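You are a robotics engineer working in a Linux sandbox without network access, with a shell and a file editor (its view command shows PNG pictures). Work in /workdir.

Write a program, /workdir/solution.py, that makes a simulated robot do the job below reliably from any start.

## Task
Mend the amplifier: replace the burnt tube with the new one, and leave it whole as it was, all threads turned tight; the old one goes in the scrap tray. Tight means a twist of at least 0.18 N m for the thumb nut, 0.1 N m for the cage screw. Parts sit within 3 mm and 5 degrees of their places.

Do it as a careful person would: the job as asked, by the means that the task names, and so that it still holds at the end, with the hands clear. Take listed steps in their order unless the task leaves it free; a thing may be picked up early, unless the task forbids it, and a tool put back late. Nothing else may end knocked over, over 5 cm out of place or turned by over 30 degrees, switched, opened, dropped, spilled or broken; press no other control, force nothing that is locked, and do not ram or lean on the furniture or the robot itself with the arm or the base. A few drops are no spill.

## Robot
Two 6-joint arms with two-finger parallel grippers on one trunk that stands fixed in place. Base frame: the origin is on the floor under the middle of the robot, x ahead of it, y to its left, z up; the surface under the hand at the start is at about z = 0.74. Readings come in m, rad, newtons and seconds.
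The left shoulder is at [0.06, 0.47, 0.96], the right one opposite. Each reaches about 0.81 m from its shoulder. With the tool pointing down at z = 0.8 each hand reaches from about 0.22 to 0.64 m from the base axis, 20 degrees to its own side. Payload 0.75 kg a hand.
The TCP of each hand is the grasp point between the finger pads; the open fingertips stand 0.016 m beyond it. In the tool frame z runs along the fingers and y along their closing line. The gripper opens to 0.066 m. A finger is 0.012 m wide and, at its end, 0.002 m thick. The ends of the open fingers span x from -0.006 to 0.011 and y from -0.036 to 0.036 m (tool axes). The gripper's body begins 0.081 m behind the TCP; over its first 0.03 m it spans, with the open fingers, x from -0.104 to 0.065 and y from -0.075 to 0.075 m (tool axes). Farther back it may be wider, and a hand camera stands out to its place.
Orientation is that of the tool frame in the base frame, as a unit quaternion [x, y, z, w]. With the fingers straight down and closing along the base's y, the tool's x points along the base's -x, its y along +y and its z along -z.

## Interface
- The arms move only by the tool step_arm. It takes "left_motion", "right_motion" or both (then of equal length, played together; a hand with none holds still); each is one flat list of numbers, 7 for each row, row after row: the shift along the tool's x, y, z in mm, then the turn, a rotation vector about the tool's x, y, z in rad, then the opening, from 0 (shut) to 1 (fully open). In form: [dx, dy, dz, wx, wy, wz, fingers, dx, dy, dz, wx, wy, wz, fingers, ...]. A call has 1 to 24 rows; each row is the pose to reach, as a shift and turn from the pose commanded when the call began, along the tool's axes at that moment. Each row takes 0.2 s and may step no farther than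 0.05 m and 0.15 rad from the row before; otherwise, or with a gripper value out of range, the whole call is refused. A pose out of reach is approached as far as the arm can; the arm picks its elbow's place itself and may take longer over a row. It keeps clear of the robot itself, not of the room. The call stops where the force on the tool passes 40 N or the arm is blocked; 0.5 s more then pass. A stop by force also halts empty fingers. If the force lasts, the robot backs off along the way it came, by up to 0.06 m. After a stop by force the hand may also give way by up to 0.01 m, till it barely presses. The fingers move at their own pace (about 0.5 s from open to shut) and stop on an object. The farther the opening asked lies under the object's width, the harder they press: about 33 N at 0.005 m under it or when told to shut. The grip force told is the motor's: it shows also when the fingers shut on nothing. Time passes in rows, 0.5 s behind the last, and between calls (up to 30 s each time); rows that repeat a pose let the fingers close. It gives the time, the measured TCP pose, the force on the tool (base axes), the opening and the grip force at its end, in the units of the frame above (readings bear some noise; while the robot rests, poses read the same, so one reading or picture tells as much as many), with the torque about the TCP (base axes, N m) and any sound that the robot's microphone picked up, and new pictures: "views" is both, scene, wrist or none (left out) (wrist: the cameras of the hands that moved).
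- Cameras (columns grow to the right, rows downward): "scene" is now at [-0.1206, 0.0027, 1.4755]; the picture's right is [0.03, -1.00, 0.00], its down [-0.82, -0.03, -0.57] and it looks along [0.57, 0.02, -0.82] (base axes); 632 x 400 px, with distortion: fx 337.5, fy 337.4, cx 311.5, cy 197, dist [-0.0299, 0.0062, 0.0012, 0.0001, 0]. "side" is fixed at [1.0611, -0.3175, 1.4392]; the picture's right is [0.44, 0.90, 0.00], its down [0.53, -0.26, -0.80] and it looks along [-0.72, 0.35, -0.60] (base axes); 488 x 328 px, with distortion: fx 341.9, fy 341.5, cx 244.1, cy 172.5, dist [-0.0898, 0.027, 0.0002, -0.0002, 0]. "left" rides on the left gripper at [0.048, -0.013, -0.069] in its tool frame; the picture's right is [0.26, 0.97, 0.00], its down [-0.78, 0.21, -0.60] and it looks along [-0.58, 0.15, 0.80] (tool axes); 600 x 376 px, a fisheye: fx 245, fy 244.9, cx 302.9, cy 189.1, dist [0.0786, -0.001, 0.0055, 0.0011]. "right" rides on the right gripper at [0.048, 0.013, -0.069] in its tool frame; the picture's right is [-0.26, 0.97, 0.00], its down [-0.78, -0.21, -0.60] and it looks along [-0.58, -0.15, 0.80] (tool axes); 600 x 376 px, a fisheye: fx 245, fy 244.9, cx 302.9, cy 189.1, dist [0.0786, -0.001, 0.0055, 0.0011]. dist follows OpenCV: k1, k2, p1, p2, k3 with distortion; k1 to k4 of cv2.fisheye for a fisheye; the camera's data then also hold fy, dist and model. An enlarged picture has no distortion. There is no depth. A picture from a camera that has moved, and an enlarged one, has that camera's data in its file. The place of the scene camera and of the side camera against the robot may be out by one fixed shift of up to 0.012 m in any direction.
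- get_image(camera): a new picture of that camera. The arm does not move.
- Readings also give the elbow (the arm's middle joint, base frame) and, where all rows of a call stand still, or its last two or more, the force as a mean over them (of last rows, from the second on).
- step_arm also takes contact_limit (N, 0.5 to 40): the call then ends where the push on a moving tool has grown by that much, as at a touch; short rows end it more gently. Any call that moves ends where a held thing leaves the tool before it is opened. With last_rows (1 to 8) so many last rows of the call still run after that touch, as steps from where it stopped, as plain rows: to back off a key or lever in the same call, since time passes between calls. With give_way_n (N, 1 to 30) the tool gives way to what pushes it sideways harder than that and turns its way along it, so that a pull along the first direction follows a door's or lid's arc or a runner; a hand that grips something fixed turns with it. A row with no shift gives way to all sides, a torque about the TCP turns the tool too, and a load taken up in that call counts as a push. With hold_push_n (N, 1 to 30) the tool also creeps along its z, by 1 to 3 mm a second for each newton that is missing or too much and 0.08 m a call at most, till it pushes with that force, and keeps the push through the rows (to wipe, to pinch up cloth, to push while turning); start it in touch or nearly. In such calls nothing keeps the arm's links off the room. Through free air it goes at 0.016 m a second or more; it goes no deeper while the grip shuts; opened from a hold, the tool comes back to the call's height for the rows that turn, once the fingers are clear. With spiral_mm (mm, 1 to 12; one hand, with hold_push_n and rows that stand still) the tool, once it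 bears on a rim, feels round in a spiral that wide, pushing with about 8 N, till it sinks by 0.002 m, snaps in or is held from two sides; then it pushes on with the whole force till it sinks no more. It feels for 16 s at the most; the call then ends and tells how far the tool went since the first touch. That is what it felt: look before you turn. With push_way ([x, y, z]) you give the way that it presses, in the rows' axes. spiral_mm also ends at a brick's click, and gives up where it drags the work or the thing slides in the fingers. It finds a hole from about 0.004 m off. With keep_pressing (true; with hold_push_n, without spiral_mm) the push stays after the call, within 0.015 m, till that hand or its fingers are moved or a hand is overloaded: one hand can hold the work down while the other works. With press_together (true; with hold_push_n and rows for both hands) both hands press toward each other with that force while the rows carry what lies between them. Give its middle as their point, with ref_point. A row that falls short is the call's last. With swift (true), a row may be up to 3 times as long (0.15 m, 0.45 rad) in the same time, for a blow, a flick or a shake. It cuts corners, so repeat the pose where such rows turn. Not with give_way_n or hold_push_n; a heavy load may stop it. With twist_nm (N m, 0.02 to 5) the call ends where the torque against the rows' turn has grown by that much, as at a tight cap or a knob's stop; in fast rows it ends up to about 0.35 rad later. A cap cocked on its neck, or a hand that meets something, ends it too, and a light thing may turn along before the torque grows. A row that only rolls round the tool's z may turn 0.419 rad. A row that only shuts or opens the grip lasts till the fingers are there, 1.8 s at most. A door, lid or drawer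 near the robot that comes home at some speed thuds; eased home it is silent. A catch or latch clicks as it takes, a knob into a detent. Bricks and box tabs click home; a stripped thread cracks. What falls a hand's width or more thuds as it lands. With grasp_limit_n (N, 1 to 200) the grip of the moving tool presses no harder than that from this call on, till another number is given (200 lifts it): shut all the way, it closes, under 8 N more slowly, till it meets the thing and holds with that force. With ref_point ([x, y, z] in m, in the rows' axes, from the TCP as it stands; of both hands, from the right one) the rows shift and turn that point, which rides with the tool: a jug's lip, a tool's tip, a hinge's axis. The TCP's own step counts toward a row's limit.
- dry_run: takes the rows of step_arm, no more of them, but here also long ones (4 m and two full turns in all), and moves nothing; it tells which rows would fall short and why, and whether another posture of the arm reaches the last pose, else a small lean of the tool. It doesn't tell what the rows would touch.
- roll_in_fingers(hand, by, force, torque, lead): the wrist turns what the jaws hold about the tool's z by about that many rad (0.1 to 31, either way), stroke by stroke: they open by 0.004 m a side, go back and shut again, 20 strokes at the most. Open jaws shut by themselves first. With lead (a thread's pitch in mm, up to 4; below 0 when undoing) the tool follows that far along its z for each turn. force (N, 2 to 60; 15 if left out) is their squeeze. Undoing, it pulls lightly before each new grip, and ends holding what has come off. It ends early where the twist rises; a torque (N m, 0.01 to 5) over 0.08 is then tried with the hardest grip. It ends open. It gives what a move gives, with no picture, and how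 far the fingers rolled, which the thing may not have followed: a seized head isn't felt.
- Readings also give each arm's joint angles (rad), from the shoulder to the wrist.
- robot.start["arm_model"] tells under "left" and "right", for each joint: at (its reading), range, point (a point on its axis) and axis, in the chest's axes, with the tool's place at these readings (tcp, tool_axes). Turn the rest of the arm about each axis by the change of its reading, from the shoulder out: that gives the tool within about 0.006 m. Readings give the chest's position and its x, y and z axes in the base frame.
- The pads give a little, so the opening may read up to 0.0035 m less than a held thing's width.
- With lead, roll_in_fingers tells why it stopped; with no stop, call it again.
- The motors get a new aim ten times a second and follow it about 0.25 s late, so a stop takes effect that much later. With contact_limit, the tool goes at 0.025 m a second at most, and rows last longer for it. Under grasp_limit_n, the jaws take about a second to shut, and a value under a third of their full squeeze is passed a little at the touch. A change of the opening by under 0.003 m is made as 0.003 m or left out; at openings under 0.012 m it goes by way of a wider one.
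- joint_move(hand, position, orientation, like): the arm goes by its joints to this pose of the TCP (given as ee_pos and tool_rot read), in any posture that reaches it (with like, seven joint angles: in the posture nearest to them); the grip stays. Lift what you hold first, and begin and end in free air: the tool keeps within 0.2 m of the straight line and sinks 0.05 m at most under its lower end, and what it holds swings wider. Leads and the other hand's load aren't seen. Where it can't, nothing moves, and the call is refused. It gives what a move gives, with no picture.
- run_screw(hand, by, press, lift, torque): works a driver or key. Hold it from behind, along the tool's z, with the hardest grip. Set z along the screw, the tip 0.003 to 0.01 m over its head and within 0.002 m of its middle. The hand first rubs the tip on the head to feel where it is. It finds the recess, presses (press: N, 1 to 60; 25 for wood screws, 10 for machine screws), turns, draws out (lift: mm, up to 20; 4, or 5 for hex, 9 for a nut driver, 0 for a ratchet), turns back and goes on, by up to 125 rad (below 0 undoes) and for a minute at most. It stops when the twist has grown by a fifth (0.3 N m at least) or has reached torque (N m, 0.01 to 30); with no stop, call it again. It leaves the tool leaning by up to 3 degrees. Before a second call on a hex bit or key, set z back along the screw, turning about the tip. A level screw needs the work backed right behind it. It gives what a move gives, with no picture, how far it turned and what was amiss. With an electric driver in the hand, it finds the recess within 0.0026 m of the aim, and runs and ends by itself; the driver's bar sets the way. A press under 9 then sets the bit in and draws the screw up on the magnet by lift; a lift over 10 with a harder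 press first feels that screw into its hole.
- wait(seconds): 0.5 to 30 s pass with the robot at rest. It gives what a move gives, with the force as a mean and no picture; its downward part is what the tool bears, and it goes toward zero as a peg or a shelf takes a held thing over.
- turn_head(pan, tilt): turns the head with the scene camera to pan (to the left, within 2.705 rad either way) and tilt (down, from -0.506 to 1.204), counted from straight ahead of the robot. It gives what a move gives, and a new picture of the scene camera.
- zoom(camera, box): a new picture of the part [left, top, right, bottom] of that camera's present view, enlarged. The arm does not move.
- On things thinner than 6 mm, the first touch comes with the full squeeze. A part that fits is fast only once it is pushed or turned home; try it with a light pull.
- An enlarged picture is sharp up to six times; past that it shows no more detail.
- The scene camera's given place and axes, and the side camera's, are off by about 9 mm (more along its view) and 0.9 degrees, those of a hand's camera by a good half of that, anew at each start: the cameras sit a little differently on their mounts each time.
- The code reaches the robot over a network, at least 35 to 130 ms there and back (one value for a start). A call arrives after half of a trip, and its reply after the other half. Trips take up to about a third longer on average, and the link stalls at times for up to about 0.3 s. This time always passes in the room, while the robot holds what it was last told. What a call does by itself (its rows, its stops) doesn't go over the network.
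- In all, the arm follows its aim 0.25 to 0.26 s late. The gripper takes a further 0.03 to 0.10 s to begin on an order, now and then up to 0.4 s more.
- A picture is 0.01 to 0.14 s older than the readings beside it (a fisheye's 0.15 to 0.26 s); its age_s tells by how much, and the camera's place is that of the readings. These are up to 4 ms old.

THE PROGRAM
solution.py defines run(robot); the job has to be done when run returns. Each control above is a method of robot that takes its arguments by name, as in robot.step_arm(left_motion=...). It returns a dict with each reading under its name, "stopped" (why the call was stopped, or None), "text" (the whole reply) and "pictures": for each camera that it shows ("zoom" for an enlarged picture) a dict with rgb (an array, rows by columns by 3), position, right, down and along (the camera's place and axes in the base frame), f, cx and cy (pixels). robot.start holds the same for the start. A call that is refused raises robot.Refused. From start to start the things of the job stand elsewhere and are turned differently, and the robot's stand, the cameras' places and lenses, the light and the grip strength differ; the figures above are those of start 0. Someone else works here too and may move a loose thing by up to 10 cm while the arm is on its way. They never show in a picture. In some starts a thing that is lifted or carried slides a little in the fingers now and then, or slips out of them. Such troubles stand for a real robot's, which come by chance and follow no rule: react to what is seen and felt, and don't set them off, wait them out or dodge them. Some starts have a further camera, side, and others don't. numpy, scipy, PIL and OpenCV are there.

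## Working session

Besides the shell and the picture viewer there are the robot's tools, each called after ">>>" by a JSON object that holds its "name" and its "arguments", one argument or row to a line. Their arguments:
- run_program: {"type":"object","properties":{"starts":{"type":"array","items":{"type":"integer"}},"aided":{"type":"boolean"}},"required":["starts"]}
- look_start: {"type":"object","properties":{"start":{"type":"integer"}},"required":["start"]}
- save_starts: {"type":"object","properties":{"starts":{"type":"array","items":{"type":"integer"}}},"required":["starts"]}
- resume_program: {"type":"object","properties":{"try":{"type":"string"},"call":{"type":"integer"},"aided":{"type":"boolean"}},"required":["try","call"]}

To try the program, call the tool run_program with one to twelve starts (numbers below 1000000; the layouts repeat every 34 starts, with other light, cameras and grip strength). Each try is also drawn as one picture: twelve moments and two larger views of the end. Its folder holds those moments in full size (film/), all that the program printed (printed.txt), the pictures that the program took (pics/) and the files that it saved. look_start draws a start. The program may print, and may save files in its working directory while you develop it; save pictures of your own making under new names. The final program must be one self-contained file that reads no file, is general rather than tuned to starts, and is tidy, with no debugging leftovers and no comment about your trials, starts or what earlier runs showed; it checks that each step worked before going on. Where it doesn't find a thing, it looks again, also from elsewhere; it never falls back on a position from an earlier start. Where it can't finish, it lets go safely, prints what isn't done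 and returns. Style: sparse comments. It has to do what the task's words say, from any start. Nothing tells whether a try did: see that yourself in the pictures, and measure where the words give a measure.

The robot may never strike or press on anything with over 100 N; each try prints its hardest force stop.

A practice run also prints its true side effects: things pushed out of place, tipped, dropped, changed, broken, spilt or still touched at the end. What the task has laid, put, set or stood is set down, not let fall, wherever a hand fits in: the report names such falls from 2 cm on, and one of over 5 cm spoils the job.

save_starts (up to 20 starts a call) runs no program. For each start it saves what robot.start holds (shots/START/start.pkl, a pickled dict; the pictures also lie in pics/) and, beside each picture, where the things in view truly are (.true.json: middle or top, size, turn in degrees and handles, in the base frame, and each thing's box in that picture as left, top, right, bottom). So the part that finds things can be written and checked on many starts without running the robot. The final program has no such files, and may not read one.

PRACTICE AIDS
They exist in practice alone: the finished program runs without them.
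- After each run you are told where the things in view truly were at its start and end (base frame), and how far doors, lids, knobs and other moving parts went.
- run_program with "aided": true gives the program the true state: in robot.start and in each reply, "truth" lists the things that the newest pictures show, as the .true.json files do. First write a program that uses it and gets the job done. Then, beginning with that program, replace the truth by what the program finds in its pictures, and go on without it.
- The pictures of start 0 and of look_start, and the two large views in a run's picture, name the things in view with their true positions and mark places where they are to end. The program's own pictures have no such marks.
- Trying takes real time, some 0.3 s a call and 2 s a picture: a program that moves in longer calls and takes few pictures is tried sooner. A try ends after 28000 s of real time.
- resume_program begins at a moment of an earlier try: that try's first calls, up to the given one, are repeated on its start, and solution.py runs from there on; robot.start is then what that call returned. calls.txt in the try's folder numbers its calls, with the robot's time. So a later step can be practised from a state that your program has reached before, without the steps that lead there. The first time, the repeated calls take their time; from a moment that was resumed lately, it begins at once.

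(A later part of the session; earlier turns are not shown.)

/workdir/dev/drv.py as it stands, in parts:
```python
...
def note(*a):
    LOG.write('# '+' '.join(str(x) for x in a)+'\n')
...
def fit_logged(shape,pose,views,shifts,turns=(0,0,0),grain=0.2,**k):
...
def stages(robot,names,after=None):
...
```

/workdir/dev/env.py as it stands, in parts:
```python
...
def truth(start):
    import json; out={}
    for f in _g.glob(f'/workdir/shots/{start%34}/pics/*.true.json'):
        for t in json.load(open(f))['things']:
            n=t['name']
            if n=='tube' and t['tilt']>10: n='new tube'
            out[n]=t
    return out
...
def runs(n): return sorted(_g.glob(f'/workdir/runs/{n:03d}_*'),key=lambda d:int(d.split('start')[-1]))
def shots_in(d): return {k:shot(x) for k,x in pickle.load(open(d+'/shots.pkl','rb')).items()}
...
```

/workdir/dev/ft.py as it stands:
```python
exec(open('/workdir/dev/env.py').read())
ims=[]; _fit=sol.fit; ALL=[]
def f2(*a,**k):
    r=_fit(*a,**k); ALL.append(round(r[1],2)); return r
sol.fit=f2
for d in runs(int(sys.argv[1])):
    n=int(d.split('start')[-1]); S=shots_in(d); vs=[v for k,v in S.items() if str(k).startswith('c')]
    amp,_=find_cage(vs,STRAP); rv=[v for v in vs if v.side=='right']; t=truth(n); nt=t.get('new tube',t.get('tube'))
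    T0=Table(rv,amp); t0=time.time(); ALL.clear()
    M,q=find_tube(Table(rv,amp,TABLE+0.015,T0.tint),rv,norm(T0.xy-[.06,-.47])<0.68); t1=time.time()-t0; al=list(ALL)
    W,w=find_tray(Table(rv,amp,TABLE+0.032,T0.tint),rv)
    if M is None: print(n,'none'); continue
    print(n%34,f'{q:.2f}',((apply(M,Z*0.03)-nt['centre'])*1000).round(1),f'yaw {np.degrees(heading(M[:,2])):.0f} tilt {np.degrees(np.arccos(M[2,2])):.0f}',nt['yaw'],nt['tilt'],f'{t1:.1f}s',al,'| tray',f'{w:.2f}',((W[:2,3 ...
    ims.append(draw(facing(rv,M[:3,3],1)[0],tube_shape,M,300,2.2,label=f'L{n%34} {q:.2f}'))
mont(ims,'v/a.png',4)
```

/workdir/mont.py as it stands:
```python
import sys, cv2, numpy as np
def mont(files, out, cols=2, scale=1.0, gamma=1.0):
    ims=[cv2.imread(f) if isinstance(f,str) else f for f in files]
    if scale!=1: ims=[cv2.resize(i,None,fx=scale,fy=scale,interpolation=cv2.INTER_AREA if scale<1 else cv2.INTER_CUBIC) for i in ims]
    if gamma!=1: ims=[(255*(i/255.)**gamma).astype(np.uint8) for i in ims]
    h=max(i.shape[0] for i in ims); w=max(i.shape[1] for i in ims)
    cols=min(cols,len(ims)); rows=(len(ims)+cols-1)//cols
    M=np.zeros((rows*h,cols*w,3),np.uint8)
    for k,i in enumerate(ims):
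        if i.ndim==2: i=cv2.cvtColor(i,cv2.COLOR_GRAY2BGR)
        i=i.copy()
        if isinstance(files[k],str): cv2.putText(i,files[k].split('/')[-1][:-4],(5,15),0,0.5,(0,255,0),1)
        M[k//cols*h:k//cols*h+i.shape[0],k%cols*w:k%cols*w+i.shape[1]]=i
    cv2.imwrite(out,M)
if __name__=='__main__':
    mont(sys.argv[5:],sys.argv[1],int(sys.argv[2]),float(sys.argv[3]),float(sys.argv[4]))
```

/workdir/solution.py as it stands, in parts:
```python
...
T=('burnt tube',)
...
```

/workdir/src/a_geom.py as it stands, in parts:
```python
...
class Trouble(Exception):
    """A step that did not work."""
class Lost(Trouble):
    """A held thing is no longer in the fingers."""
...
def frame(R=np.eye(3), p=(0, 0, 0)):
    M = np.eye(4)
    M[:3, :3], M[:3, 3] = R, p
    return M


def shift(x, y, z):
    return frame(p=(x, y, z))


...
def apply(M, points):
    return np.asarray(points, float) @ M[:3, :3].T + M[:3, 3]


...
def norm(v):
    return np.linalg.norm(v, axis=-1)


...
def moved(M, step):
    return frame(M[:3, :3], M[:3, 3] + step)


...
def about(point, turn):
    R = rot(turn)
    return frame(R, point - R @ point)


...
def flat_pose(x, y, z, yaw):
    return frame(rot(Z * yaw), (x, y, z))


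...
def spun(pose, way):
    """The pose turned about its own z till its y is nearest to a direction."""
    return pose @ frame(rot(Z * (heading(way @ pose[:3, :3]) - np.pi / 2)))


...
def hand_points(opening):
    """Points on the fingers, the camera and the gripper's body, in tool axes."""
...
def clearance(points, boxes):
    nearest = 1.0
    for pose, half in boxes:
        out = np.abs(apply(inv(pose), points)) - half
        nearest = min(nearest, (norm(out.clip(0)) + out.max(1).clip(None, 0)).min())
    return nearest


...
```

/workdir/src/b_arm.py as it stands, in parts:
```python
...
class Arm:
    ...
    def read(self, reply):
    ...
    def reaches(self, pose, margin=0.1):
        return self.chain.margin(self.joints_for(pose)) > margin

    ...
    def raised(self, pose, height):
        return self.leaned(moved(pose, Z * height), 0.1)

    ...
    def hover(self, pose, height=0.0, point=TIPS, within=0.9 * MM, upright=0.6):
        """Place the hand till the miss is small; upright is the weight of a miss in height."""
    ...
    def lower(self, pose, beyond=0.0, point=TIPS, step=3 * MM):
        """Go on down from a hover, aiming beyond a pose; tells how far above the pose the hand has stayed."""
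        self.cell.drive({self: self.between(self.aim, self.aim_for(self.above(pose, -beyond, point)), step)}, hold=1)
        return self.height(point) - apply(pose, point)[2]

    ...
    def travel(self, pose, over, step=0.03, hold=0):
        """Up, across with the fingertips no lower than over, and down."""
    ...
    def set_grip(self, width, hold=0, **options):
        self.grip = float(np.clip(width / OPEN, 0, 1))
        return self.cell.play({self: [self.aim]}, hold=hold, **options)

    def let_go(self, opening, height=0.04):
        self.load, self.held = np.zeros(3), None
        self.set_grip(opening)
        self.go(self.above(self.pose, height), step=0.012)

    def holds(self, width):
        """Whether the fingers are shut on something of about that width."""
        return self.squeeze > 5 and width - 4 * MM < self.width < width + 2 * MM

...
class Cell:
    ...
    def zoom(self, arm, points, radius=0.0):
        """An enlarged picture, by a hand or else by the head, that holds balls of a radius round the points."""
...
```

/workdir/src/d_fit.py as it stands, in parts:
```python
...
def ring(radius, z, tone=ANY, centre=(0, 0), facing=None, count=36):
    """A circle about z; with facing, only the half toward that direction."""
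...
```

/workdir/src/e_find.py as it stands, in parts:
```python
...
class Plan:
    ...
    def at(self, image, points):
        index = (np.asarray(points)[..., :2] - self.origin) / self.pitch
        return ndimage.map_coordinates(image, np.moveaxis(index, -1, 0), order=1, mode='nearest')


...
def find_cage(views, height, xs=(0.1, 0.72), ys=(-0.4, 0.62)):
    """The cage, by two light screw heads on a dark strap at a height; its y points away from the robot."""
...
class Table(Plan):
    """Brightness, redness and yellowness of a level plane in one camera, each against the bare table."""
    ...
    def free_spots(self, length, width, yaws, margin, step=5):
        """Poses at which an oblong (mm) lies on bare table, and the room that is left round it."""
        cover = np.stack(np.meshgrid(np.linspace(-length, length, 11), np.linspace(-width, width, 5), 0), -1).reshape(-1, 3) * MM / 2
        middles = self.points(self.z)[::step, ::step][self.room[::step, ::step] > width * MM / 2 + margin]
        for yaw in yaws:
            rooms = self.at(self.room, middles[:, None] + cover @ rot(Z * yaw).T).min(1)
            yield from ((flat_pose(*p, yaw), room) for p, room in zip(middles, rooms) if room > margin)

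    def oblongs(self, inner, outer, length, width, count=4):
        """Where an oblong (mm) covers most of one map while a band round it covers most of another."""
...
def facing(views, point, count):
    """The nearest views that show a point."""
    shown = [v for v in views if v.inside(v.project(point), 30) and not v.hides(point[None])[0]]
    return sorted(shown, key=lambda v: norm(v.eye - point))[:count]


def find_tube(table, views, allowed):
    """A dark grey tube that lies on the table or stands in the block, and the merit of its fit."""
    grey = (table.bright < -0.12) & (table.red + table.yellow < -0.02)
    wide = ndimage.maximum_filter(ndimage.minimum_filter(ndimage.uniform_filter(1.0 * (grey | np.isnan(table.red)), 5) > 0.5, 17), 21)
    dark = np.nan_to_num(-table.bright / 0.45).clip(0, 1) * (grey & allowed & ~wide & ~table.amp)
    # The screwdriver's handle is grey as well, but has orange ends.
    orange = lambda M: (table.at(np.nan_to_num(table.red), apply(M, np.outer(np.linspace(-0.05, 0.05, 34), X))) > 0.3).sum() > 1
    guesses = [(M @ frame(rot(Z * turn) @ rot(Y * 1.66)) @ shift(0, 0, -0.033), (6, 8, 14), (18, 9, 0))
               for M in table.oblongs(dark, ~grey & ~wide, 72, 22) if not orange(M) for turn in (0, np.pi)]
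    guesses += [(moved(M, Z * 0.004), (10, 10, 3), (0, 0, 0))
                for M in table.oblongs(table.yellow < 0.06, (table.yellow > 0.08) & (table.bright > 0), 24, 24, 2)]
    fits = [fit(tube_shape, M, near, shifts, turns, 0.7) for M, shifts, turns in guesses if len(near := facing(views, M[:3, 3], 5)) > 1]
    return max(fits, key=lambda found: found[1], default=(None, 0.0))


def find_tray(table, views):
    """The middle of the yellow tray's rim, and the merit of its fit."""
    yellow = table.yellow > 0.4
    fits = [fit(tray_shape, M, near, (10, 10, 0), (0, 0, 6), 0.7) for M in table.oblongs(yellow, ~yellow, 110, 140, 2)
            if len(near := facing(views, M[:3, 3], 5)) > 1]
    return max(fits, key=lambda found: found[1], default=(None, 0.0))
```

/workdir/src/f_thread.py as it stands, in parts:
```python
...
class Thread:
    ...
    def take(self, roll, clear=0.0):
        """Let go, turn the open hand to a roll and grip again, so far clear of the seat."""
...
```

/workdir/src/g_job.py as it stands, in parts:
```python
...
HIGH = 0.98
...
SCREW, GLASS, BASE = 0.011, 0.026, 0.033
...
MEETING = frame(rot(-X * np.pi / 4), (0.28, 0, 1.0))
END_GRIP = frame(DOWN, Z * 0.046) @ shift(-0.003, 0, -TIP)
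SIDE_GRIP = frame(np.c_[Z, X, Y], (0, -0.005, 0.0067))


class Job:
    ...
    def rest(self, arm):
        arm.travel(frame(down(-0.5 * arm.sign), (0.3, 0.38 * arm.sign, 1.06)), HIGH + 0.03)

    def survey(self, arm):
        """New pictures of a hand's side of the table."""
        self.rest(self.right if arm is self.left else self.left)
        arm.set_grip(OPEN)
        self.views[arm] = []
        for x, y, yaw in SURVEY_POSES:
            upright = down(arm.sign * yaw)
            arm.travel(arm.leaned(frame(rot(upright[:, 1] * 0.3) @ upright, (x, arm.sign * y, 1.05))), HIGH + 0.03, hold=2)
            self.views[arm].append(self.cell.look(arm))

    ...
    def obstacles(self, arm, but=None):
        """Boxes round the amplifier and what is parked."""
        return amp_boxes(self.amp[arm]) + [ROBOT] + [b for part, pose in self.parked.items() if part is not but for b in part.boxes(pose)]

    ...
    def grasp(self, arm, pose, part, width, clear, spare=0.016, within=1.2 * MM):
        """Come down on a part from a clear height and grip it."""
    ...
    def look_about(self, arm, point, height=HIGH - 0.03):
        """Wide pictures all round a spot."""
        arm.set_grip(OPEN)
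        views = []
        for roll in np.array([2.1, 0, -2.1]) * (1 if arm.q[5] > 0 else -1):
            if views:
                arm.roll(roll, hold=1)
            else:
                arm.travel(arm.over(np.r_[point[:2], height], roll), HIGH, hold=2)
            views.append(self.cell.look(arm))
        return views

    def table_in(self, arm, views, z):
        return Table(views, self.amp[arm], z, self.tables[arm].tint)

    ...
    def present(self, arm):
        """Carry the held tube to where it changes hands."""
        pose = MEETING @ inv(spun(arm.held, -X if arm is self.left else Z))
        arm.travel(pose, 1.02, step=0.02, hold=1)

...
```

View /workdir/v/a.png

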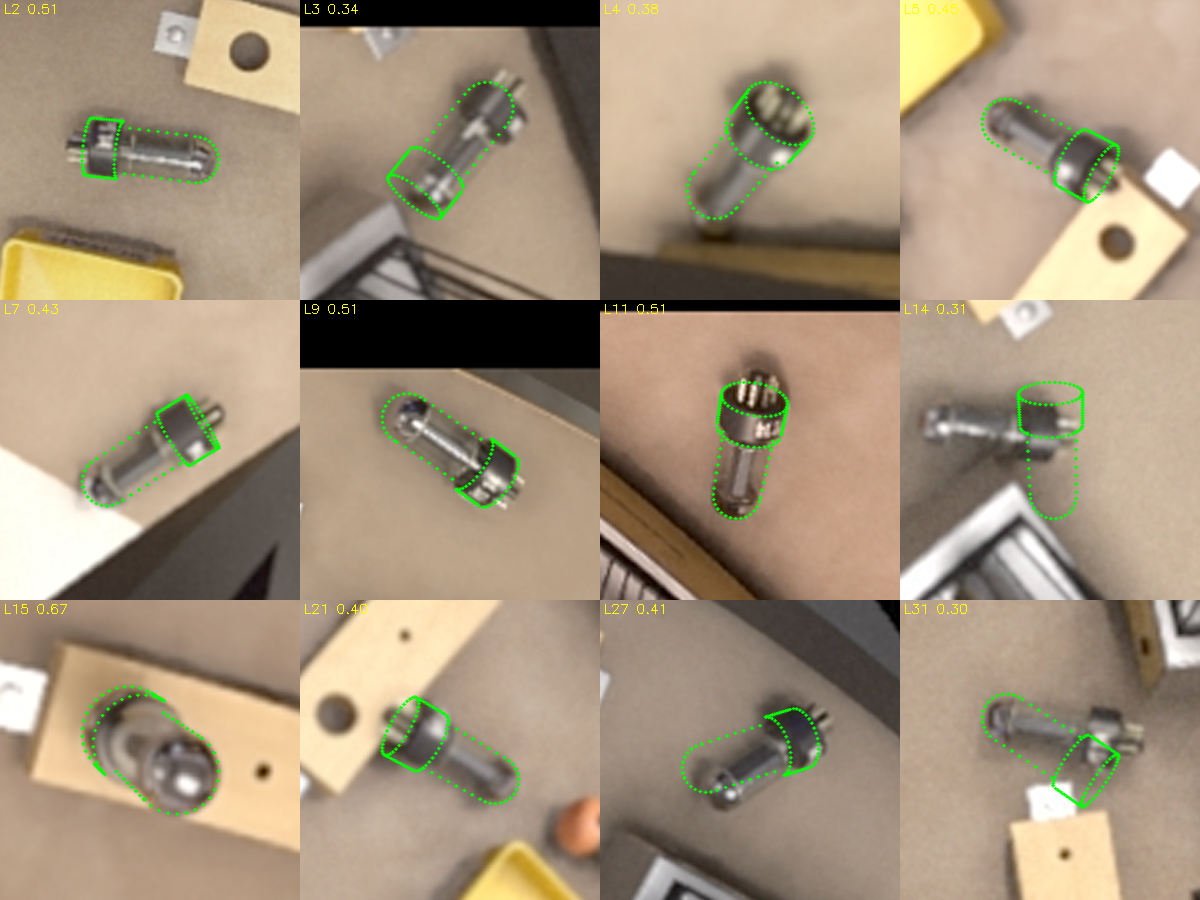

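```bash
cd /workdir && python3 - <<'E'
p='src/e_find.py'; s=open(p).read()
a=s.index('    grey = (table.bright < -0.12)'); b=s.index("    # The screwdriver's handle")
s=s[:a]+'''    tone = np.where(table.amp | np.isnan(table.red), -1, table.bright + 3 * (table.red + table.yellow)).clip(-1, 0)
    dark = (ndimage.black_tophat(tone, 15) / 0.6).clip(0, 1) * allowed
'''+s[b:]
s=s.replace("table.oblongs(dark, ~grey & ~wide, 72, 22)","table.oblongs(dark, 1 + tone, 72, 22)")
open(p,'w').write(s)
E
sed -i 's/^    ims.append(draw.*/&; T=Table(rv,amp,TABLE+0.015,T0.tint); tone = np.where(T.amp | np.isnan(T.red), -1, T.bright + 3 * (T.red + T.yellow)).clip(-1, 0); i,j=((np.array(nt["centre"][:2])-T.origin)\/T.pitch).astype(int); ims.append(cv2.resize((255*(1+tone))[i+30:i-30:-1,j+30:j-30:-1].astype(np.uint8),(300,300),interpolation=0))/; s/,4)$/,6,0.7)/' dev/ft.py; rm -f v/a.png; python3 dev/ft.py 24 | cut -d'|' -f1
```

```text
2 0.51 [-3.  -3.9  0.3] yaw 95 tilt 88 163.0 94 1.9s [0.51, 0.29, 0.2, 0.44, 0.25, 0.24, 0.32, 0.26, 0.14, 0.19] 
3 0.43 [-3.3 -2.9  0.7] yaw 16 tilt 91 88.0 94 2.2s [0.43, 0.34, 0.3, 0.38, 0.3, 0.25, 0.23, 0.29, 0.17, 0.16] 
4 0.37 [167.8  16.2  -3.9] yaw 54 tilt 99 88.0 94 1.8s [0.23, 0.24, 0.28, 0.31, 0.12, 0.22, 0.37, 0.12, 0.14, 0.21] 
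5 0.45 [ 5.5  5.4 -1. ] yaw 14 tilt 93 -8.0 100 1.7s [0.45, 0.28, 0.23, 0.35, 0.23, 0.33, 0.15, 0.14, 0.15, 0.15] 
7 0.43 [ 1.6 -2.5 -4.1] yaw -113 tilt 97 -41.0 94 1.6s [0.29, 0.43, 0.29, 0.14, 0.19, 0.13, 0.14, 0.16] 
9 0.51 [ 2.1  1.7 -0.5] yaw -103 tilt 94 -34.0 94 1.8s [0.31, 0.51, 0.28, 0.27, 0.29, 0.29, 0.18, 0.21, 0.16, 0.17] 
11 0.51 [-0.   1.3 -0.5] yaw 36 tilt 97 104.0 94 1.9s [0.51, 0.3, 0.29, 0.43, 0.22, 0.15, 0.12, 0.35, 0.13, 0.18] 
14 0.44 [-6.2  0.5 -1.1] yaw -48 tilt 96 53.0 94 1.8s [0.19, 0.36, 0.22, 0.23, 0.33, 0.32, 0.27, 0.44, 0.14, 0.11] 
15 0.67 [-3.3 -0.   0.4] yaw 0 tilt 0 -90.0 0 1.7s [0.26, 0.28, 0.24, 0.21, 0.25, 0.18, 0.67, 0.1] 
21 0.40 [-2.2 -3.5 -0.1] yaw 13 tilt 95 -5.0 100 1.6s [0.4, 0.29, 0.39, 0.23, 0.24, 0.18, 0.25, 0.15] 
27 0.48 [-1.8 -5.4  3.8] yaw -32 tilt 91 40.0 94 1.6s [0.34, 0.48, 0.2, 0.4, 0.21, 0.31, 0.15, 0.17] 
31 0.29 [-13.1 -10.7  -1.9] yaw 14 tilt 95 -86.0 94 1.8s [0.29, 0.29, 0.25, 0.21, 0.28, 0.29, 0.26, 0.27, 0.12, 0.18] 
```

View /workdir/v/a.png

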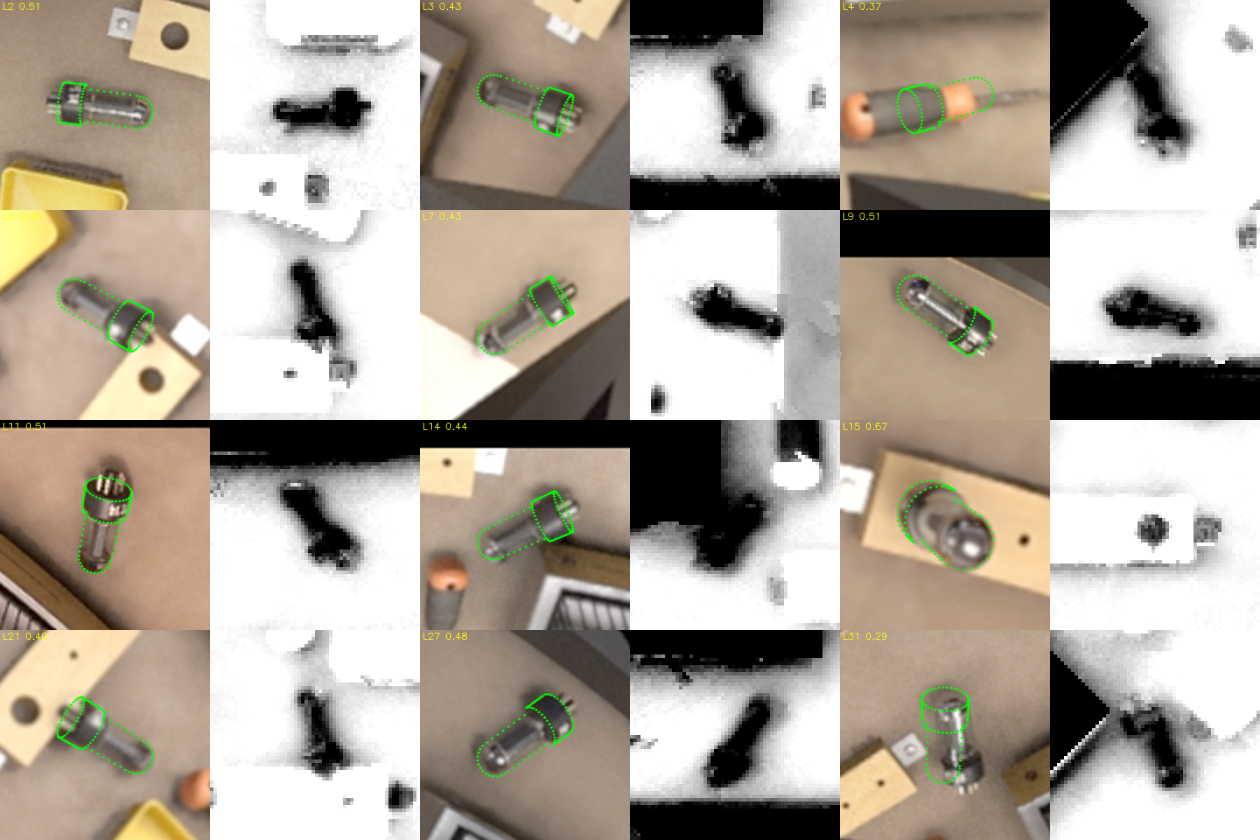

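```bash
cd /workdir && python3 - <<'E'
p='src/e_find.py'; s=open(p).read()
a=s.index('def find_tube'); b=s.index('def find_tray')
s=s[:a]+'''def find_tube(table, views, allowed):
    """A dark grey tube that lies on the table or stands in the block, and the merit of its fit."""
    dark = np.nan_to_num(-table.bright - 3 * (table.red + table.yellow), nan=1).clip(0, 1)
    wide = ndimage.maximum_filter(ndimage.minimum_filter(ndimage.uniform_filter(dark * ~table.amp, 3) > 0.5, 19), 21) | table.amp
    guesses = [(M @ frame(rot(Z * turn) @ rot(Y * 1.66)) @ shift(0, 0, -0.033), (6, 8, 14), (18, 9, 0))
               for M in table.oblongs(dark * (allowed & ~wide), np.where(wide, 0.6, 1 - dark), 72, 22) for turn in (0, np.pi)]
    guesses += [(moved(M, Z * 0.004), (10, 10, 3), (0, 0, 0))
                for M in table.oblongs(table.yellow < 0.06, (table.yellow > 0.08) & (table.bright > 0), 24, 24, 2)]
    fits = [fit(tube_shape, M, near, shifts, turns, 0.7) for M, shifts, turns in guesses if len(near := facing(views, M[:3, 3], 5)) > 1]
    # The screwdriver's handle is grey as well, but has orange ends.
    orange = lambda M: (table.at(np.nan_to_num(table.red), apply(M, np.outer(np.linspace(-0.012, 0.078, 30), Z))) > 0.3).sum() > 1
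    return max((found for found in fits if not orange(found[0])), key=lambda found: found[1], default=(None, 0.0))


'''+s[b:]
open(p,'w').write(s)
E
python3 dev/ft.py 24 | cut -d'|' -f1
```

```text
2 0.51 [-3.  -3.9  0.3] yaw 95 tilt 88 163.0 94 2.0s [0.51, 0.29, 0.2, 0.36, 0.28, 0.37, 0.27, 0.28, 0.14, 0.19] 
3 0.43 [-3.3 -2.9  0.7] yaw 16 tilt 91 88.0 94 1.7s [0.43, 0.34, 0.3, 0.38, 0.3, 0.15, 0.23, 0.3, 0.17, 0.16] 
4 0.32 [-68.1 137.1   6.6] yaw -42 tilt 93 88.0 94 1.7s [0.23, 0.24, 0.28, 0.31, 0.25, 0.32, 0.3, 0.29, 0.14, 0.21] 
5 0.45 [ 5.6  5.6 -0.9] yaw 14 tilt 93 -8.0 100 1.6s [0.45, 0.29, 0.23, 0.35, 0.22, 0.35, 0.27, 0.39, 0.15, 0.15] 
7 0.43 [ 1.6 -2.5 -4.1] yaw -113 tilt 97 -41.0 94 1.6s [0.29, 0.43, 0.31, 0.4, 0.26, 0.33, 0.29, 0.24, 0.14, 0.16] 
9 0.51 [ 2.1  1.7 -0.5] yaw -103 tilt 94 -34.0 94 1.7s [0.31, 0.51, 0.28, 0.27, 0.15, 0.19, 0.18, 0.17, 0.16, 0.17] 
11 0.51 [-0.   1.3 -0.5] yaw 36 tilt 97 104.0 94 1.8s [0.51, 0.3, 0.29, 0.43, 0.26, 0.17, 0.24, 0.23, 0.13, 0.18] 
14 0.45 [-6.   0.4 -1.2] yaw -48 tilt 95 53.0 94 1.9s [0.19, 0.36, 0.26, 0.3, 0.28, 0.45, 0.31, 0.29, 0.14, 0.11] 
15 0.67 [-3.3 -0.   0.4] yaw 0 tilt 0 -90.0 0 1.7s [0.36, 0.33, 0.2, 0.36, 0.23, 0.27, 0.37, 0.27, 0.67, 0.1] 
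21 0.40 [-2.2 -3.5 -0.1] yaw 13 tilt 95 -5.0 100 1.7s [0.4, 0.29, 0.24, 0.18, 0.39, 0.23, 0.29, 0.33, 0.25, 0.15] 
27 0.48 [-2.3 -4.9  3.4] yaw -31 tilt 92 40.0 94 1.7s [0.34, 0.48, 0.2, 0.22, 0.21, 0.31, 0.29, 0.3, 0.15, 0.17] 
31 0.34 [-41.5 112.9   4.3] yaw -29 tilt 94 -86.0 94 1.7s [0.29, 0.29, 0.26, 0.24, 0.29, 0.34, 0.33, 0.34, 0.12, 0.18] 
```

```bash
cd /workdir && cat > dev/ft2.py <<'E'
exec(open('/workdir/dev/env.py').read())
ims=[]
for d in runs(24):
    n=int(d.split('start')[-1])
    if n%34 not in (4,31,14): continue
    S=shots_in(d); vs=[v for k,v in S.items() if str(k).startswith('c')]
    amp,_=find_cage(vs,STRAP); rv=[v for v in vs if v.side=='right']; t=truth(n); nt=t.get('new tube',t.get('tube'))
    T0=Table(rv,amp); table=T=Table(rv,amp,TABLE+0.015,T0.tint); allowed=norm(T.xy-[.06,-.47])<.68
    dark = np.nan_to_num(-table.bright - 3 * (table.red + table.yellow), nan=1).clip(0, 1)
    wide = ndimage.maximum_filter(ndimage.minimum_filter(ndimage.uniform_filter(dark * ~table.amp, 3) > 0.5, 19), 21) | table.amp
    im=cv2.resize((np.dstack([1-dark,1-dark,np.maximum(1-dark,wide*0.6)])*255).astype(np.uint8)[:,80:320],None,fx=2,fy=2,interpolation=0)
    for k,M in enumerate(table.oblongs(dark * (allowed & ~wide), np.where(wide, 0.6, 1 - dark), 72, 22,8)):
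        P=((apply(M,[(-.036,0,0),(.036,0,0)])[:,:2]-T.origin)/T.pitch-[0,80])[:,::-1]*2
        cv2.line(im,tuple(P[0].astype(int)),tuple(P[1].astype(int)),(0,255,0),1); cv2.putText(im,str(k),tuple(P[0].astype(int)),0,0.5,(255,128,0),2)
    ims.append(im)
mont(ims,'v/a.png',3)
E
rm -f v/a.png; python3 dev/ft2.py
```

```text
(no output)
```

View /workdir/v/a.png

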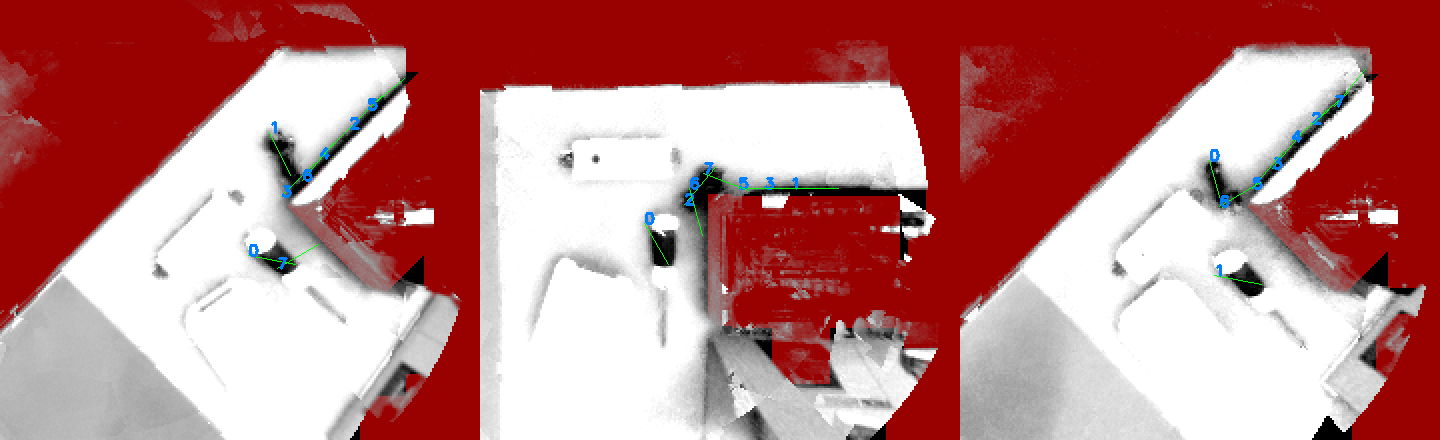

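```bash
cd /workdir && python3 - <<'E'
p='src/e_find.py'; s=open(p).read()
s=s.replace('''    wide = ndimage.maximum_filter(ndimage.minimum_filter(ndimage.uniform_filter(dark * ~table.amp, 3) > 0.5, 19), 21) | table.amp
''','''    wide = ndimage.minimum_filter(ndimage.uniform_filter(dark * ~table.amp, 3) > 0.5, 19)
    wide = ndimage.maximum_filter(wide, 21) | ndimage.binary_dilation(table.amp, iterations=4)
''')
s=s.replace('''    fits = [fit(tube_shape, M, near, shifts, turns, 0.7) for M, shifts, turns in guesses if len(near := facing(views, M[:3, 3], 5)) > 1]
''','''    fits = [fit(tube_shape, fit(tube_shape, M, near, *limits, 1.4)[0], near, *np.multiply(limits, 0.6), 0.7)
            for M, *limits in guesses if len(near := facing(views, M[:3, 3], 4)) > 1]
''')
s=s.replace("(6, 8, 14), (18, 9, 0))","(5, 8, 14), (18, 6, 0))")
open(p,'w').write(s)
E
sed -i 's/al=list(ALL)/al=list(ALL)[1::2]/' dev/ft.py; python3 dev/ft.py 24 | cut -d'|' -f1
```

```text
2 0.51 [-3.  -3.5  1.1] yaw 94 tilt 91 163.0 94 1.8s [0.51, 0.29, 0.21, 0.37, 0.19, 0.25, 0.32, 0.38, 0.15, 0.19] 
3 0.42 [-3.4 -4.2  3.2] yaw 15 tilt 90 88.0 94 1.8s [0.42, 0.36, 0.31, 0.39, 0.3, 0.15, 0.23, 0.31, 0.16, 0.17] 
4 0.33 [ 0.2 -8.  -3.8] yaw 19 tilt 94 88.0 94 1.8s [0.23, 0.25, 0.33, 0.3, 0.13, 0.18, 0.12, 0.31, 0.16, 0.2] 
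5 0.45 [ 5.4  5.6 -0.9] yaw 14 tilt 93 -8.0 100 1.8s [0.45, 0.28, 0.22, 0.38, 0.26, 0.34, 0.24, 0.36, 0.17, 0.17] 
7 0.43 [ 1.8 -2.9 -4.8] yaw -113 tilt 97 -41.0 94 1.8s [0.29, 0.43, 0.29, 0.4, 0.29, 0.3, 0.21, 0.31, 0.15, 0.17] 
9 0.52 [2.3 1.5 0.1] yaw -103 tilt 94 -34.0 94 1.8s [0.32, 0.52, 0.28, 0.25, 0.23, 0.18, 0.36, 0.25, 0.16, 0.2] 
11 0.54 [ 0.4  2.1 -1.5] yaw 35 tilt 96 104.0 94 1.8s [0.54, 0.27, 0.29, 0.41, 0.21, 0.25, 0.23, 0.27, 0.12, 0.18] 
14 0.44 [-6.3  0.6 -1.1] yaw -49 tilt 96 53.0 94 2.0s [0.21, 0.36, 0.27, 0.44, 0.34, 0.33, 0.35, 0.26, 0.14, 0.15] 
15 0.68 [-3.4 -0.2  0.2] yaw 0 tilt 0 -90.0 0 1.9s [0.33, 0.36, 0.19, 0.37, 0.37, 0.27, 0.32, 0.23, 0.68, 0.11] 
21 0.40 [-1.8 -3.6  0.8] yaw 13 tilt 94 -5.0 100 1.8s [0.4, 0.27, 0.25, 0.18, 0.4, 0.23, 0.29, 0.23, 0.22, 0.17] 
27 0.48 [-3.  -4.2  2.8] yaw -31 tilt 92 40.0 94 1.8s [0.34, 0.48, 0.2, 0.28, 0.21, 0.3, 0.3, 0.3, 0.15, 0.19] 
31 0.30 [-13.3 -10.6  -1.9] yaw 14 tilt 96 -86.0 94 1.8s [0.3, 0.29, 0.26, 0.24, 0.26, 0.28, 0.24, 0.16, 0.14, 0.2] 
```

```bash
cd /workdir && python3 - <<'E'
p='src/g_job.py'; s=open(p).read()
s=s.replace('''        """Wide pictures all round a spot."""
        arm.set_grip(OPEN)
        views = []
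''','''        """Wide pictures all round a spot."""
        if arm.held is None:
            arm.set_grip(OPEN)
        views = []
''')
s=s.replace('''SIDE_GRIP = frame(np.c_[Z, X, Y], (0, -0.005, 0.0067))
''','''PADS = np.array([0.0023, 0, 0.005])
SIDE_GRIP = frame(np.c_[Z, X, Y], Z * 0.009) @ shift(*-PADS)
TUBE_POINTS = np.vstack([ring(radius, z, count=12)[:, :3] for radius, z in ((4, -14), (10, -10), (16.5, 0), (16.5, 18), (13, 61), (9, 70), (0, 74))])
''')
s+='''
    def lay(self, spots, boxes, width):
        """Lay the right hand's tube down at one of some level poses."""
        arm, hand, ways = self.right, hand_points(width + 0.01), []
        held = spun(arm.held, Z) @ shift(0, 0, 0.03)
        for spot in spots:
            for pitch in np.radians([0, -12, 12, -24, 24]):
                for roll in np.radians(range(-45, 46, 15)):
                    pose = spot @ frame(rot(Y * (1.62 + pitch)) @ rot(Z * (roll - np.pi / 2))) @ inv(held)
                    points = apply(pose, np.vstack([apply(arm.held, TUBE_POINTS), hand]))
                    up = spot[2, 3] - points[:, 2].min()
                    ways.append((up + 0.004 * abs(roll) - 2 * min(clearance(points + Z * up, boxes), 0.01), moved(pose, Z * up)))
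        pose = self.first_possible(arm, ways)
        arm.travel(arm.raised(pose, 0.05), HIGH, step=0.02)
        arm.hover(moved(pose, Z * 0.036), within=2.5 * MM)
        if arm.lower(pose, 0.003) > 0.012:
            arm.go(arm.raised(pose, 0.06))
            raise Trouble('something is in the way of the tube')
        laid = arm.pose @ arm.held
        arm.let_go(width + 0.01, 0.05)
        return laid

    def first_possible(self, arm, ways):
        """Of some costs and poses near the table, the cheapest pose that the hand can take."""
        asked = 0
        for _, pose in sorted(ways, key=lambda way: way[0]):
            if asked < 60 and all(arm.reaches(moved(pose, Z * up)) for up in (0, 0.05)):
                asked += 1
                if arm.allowed(pose):
                    return pose
        raise Trouble(f'the {arm.side} hand cannot get there')

    def locate_tray(self):
        arm, views, last = self.right, self.views[self.right], None
        for _ in range(6):
            tray, merit = find_tray(self.table_in(arm, views, TABLE + 0.032), views)
            if merit < 0.4:
                self.survey(arm)
                views, last = self.views[arm], None
            elif last is not None and norm((tray - last)[:3, 3]) < 0.03:
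                return tray
            else:
                views, last = self.look_about(arm, tray[:3, 3]), tray
        raise Trouble('the scrap tray is not in sight')

    def scrap_tube(self):
        tray = self.locate_tray()
        rim = [box(tray, size, np.multiply(middle, (s, s, 1))) for s in (1, -1) for size, middle in (((6, 140, 32), (52, 0, -16)), ((110, 6, 32), (0, 67, -16)))]
        spots = [tray @ flat_pose(x, y, -0.028, yaw) for yaw in np.arange(12) * np.pi / 6 for x, y in ((0, 0), (0, 0.014), (0, -0.014))]
        self.lay(spots, rim + self.obstacles(self.right), BASE)

    def locate_tube(self):
        """The new tube, checked by a close look, and a map of the table round it."""
        arm, views, refuted = self.right, self.views[self.right], []
        xy = self.tables[arm].xy
        for attempt in range(8):
            allowed = np.all([norm(xy - arm.chain.points[1, :2]) < 0.68] + [norm(xy - spot) > 0.03 for spot in refuted], 0)
            guess = find_tube(self.table_in(arm, views, TABLE + 0.015), views, allowed)[0]
            for _ in range(2 * (guess is not None)):
                spot = apply(guess, Z * 0.03)
                close = self.look_about(arm, spot, 0.93)
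                table = self.table_in(arm, close, TABLE + 0.015)
                guess, merit = find_tube(table, close, allowed & (norm(xy - spot[:2]) < 0.14))
                note('close', merit)
                if guess is None:
                    break
                if norm((apply(guess, Z * 0.03) - spot)[:2]) < 0.04:
                    sharp = [self.cell.zoom(arm, apply(guess, Z * 0.03), 0.055)]
                    tube, merit = fit(tube_shape, guess, sharp, (2, 2, 2), (2, 2, 0), 0.3)
                    if merit > 0.36:
                        return guess, table
                    refuted.append(spot[:2])
                    break
            if attempt % 2:
                self.survey(arm)
                views, refuted = self.views[arm], refuted if attempt < 5 else []
        raise Trouble('the new tube is not in sight')

    def tube_grips(self, tube, table):
        """Costs and poses of the right hand on a loose tube: across its base, or else on its glass."""
        axis = apply(tube, np.outer(np.linspace(-0.01, 0.07, 17), Z))[:, :2]
        apart = norm(table.xy[:, :, None] - axis).min(-1)
        tall = (table.yellow > 0.4) | (table.red > 0.3) | ((table.bright < -0.45) & (table.red + table.yellow < -0.1) & (apart > 0.028))
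        heights = TABLE + ndimage.maximum_filter(np.maximum(0.02 * (table.yellow > 0.08), 0.033 * tall) * ~table.amp, 2)
        boxes, ways = self.obstacles(self.right), []
        other = apply(END_GRIP, hand_points(0.045))
        for site, width, extra in ((0.0, BASE, 0.0), (0.034, GLASS, 0.012)):
            hand = hand_points(width + 0.012)
            for pitch in np.radians([0, -15, 15, -30, 30, -50]):
                for flip in (0, np.pi):
                    grip = shift(0, 0, site) @ SIDE_GRIP @ about(PADS, Y * pitch) @ about(PADS, Z * flip)
                    if not site and norm(apply(grip, hand)[:, None] - apply(frame(rot(Z * np.pi / 2)), other)).min() < 0.015:
                        continue
                    for roll in np.radians(range(-180, 180, 12)):
                        for back in (0, 0.004, 0.007):
                            pose = spun(tube, -Z) @ frame(rot(Z * roll)) @ grip @ shift(0, 0, -back)
                            if pose[2, 2] < -0.62:
                                points = apply(pose, hand)
                                crowding = max(0, (table.at(heights, points) - points[:, 2]).max() + 0.002) + max(0, 0.01 - clearance(points, boxes))
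                                ways.append((3 * crowding + extra + 0.3 * back + 0.006 * norm(pose[:2, 2]) + 0.0003 * flip, pose))
        return ways

    def pick_tube(self):
        """Get the new tube into the right hand, by its base."""
        arm = self.right
        self.rest(self.left)
        for _ in range(3):
            tube, table = self.locate_tube()
            pose = self.first_possible(arm, self.tube_grips(tube, table))
            width = BASE if apply(inv(tube) @ pose, PADS)[2] < 0.025 else GLASS
            note('grip', width, np.degrees(pose[:2, 2]).round(1), (inv(tube) @ pose)[:3].round(3).tolist())
            self.grasp(arm, pose, tube, width, 0.034, 0.012, 1.5 * MM)
            arm.go(moved(arm.pose, Z * 0.03), step=0.008, hold=1)
            if not arm.holds(width):
                raise Lost('the new tube has slipped')
            if width == BASE:
                return
            spots = sorted(self.tables[arm].free_spots(90, 60, np.arange(8) * np.pi / 4, 0.02),
                           key=lambda spot: 0.3 * norm(spot[0][:2, 3] - (0.36, -0.34)) - min(spot[1], 0.05))
            self.lay([spot for spot, _ in spots[:24]], self.obstacles(arm), GLASS)
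            self.views[arm] = self.look_about(arm, arm.pose[:3, 3])
        raise Trouble('the base of the new tube is out of reach')
'''
s=s.replace('''        self.rest(self.right if arm is self.left else self.left)
        arm.set_grip(OPEN)
        self.views[arm] = []''','''        self.rest(self.right if arm is self.left else self.left)
        if arm.held is None:
            arm.set_grip(OPEN)
        self.views[arm] = []''')
open(p,'w').write(s)
E
cat > solution.py <<'E'
exec(open('/workdir/dev/drv.py').read())
T=('burnt tube','scrap tray')
def scrap(job):
    job.rest(job.left); job.scrap_tube(); hand(job,job.right,'laid',T)
def pick(job):
    job.pick_tube(); hand(job,job.right,'picked',('tube',)); note(apply(job.right.pose@job.right.held,Z*0.03))
def show(job):
    job.present(job.right); arm=job.left; tube=job.right.pose@job.right.held; note(tube)
    arm.set_grip(OPEN); pose=spun(tube,MEETING[:3,1])@frame(rot(Z*np.pi/2))@END_GRIP@shift(0,0,-0.045); arm.travel(pose,1.04,hold=2); q=arm.q[5]; note(q)
    for i,r in enumerate((q,q-1.57,q-3.14)):
        arm.roll(r,hold=1); v=job.cell.zoom(arm,apply(tube,Z*0.04),0.045); fit_logged(tube_shape,tube,[v],(5,5,5),(3,3,0),0.3)
def run(robot): stages(robot,[scrap,pick,show])
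E
grep -c . runs/048_start68/calls.txt; tail -1 runs/048_start68/calls.txt
```

```text
308
308 545.3 s wait
```

>>> {"name": "resume_program", "arguments": {
  "try": "048_start68",
  "call": 308,
  "aided": true
}}

```text
start 68: the program ran to its end; ended at 632 s after 58 calls; force stops 0; side effects: pa tube burnt is still touched; picture: runs/049_start68/film.png
truly, at the start (base frame, m): tube retainer bar middle [0.409, 0.134, 0.879], turned -90.0 degrees; tube cage middle [0.409, 0.11, 0.873], turned -90.0 degrees; rectifier tube middle [0.409, 0.044, 0.838], turned -90.0 degrees; tube middle [0.409, 0.098, 0.842], turned -90.0 degrees; tube middle [0.317, -0.064, 0.755], turned 11.0 degrees; thumb nut middle [0.409, 0.134, 0.893], turned -90.0 degrees; cage screw middle [0.409, 0.218, 0.916], turned -90.0 degrees; cage screw middle [0.409, 0.002, 0.916], turned -90.0 degrees; burnt tube middle [0.409, 0.17, 0.842], turned -90.0 degrees; scrap top [0.47, -0.274, 0.744], turned -108.0 degrees; tube power amplifier middle [0.445, 0.11, 0.829], turned -90.0 degrees; cross screwdriver middle [0.497, -0.129, 0.755], turned -6.0 degrees; scrap tray middle [0.47, -0.274, 0.756], turned -108.0 degrees; leaflet middle [0.702, 0.244, 0.873], turned -76.0 degrees
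truly, at the end (base frame, m): tube retainer bar middle [0.296, 0.346, 0.746], turned 0.0 degrees; tube cage middle [0.434, 0.495, 0.817], turned 0.0 degrees; rectifier tube middle [0.409, 0.044, 0.838], turned -90.0 degrees; tube middle [0.409, 0.098, 0.842], turned -90.0 degrees; tube middle [0.317, -0.064, 0.755], turned 11.0 degrees; thumb nut middle [0.446, 0.361, 0.748], turned -31.0 degrees; cage screw middle [0.325, 0.495, 0.86], turned 133.0 degrees; burnt tube middle [0.249, -0.404, 1.054], turned -45.0 degrees; scrap top [0.47, -0.274, 0.744], turned -108.0 degrees; scrap tray middle [0.47, -0.274, 0.756], turned -108.0 degrees; tube power amplifier middle [0.445, 0.11, 0.829], turned -90.0 degrees; medium diffuser block middle [0.58, -0.535, 0.778], turned 95.0 degrees
restored /workdir/runs/048_start68/ck_545.3_pass_over.pkl
FAILED Trouble('the scrap tray is not in sight') t=632 n=58 ['scrap:4', 'scrap_tube:487', 'locate_tray:484']
```

```bash
cd /workdir && grep -a "fit" runs/049_start68/log.txt | cut -c1-140; rm -f v/a.png; python3 mont.py v/a.png 4 1 1 $(ls runs/049_start68/f/*.jpg | head -12)
```

```text
# fit0 tray_shape v=5 at [ 467.1 -275.8  772. ] moved [-1.9  0.2  0. ] [ 0.   0.  -2.3] merit 0.66
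# fit1 tray_shape v=5 at [ 418.5 -259.2  772. ] moved [ 0.5 -1.2  0. ] [0.  0.  0.5] merit 0.21
# fit2 tray_shape v=3 at [ 466.9 -275.8  772. ] moved [-2.1 -2.8  0. ] [ 0.   0.  -1.7] merit 0.49
# fit3 tray_shape v=3 at [ 513.4 -290.3  772. ] moved [-6.6  0.7  0. ] [0.  0.  2.3] merit 0.16
# fit4 tray_shape v=3 at [ 467.4 -275.4  772. ] moved [-1.6 -2.4  0. ] [ 0.   0.  -1.6] merit 0.50
# fit5 tray_shape v=3 at [ 513.7 -290.9  772. ] moved [-6.3  0.1  0. ] [0.  0.  1.3] merit 0.16
```

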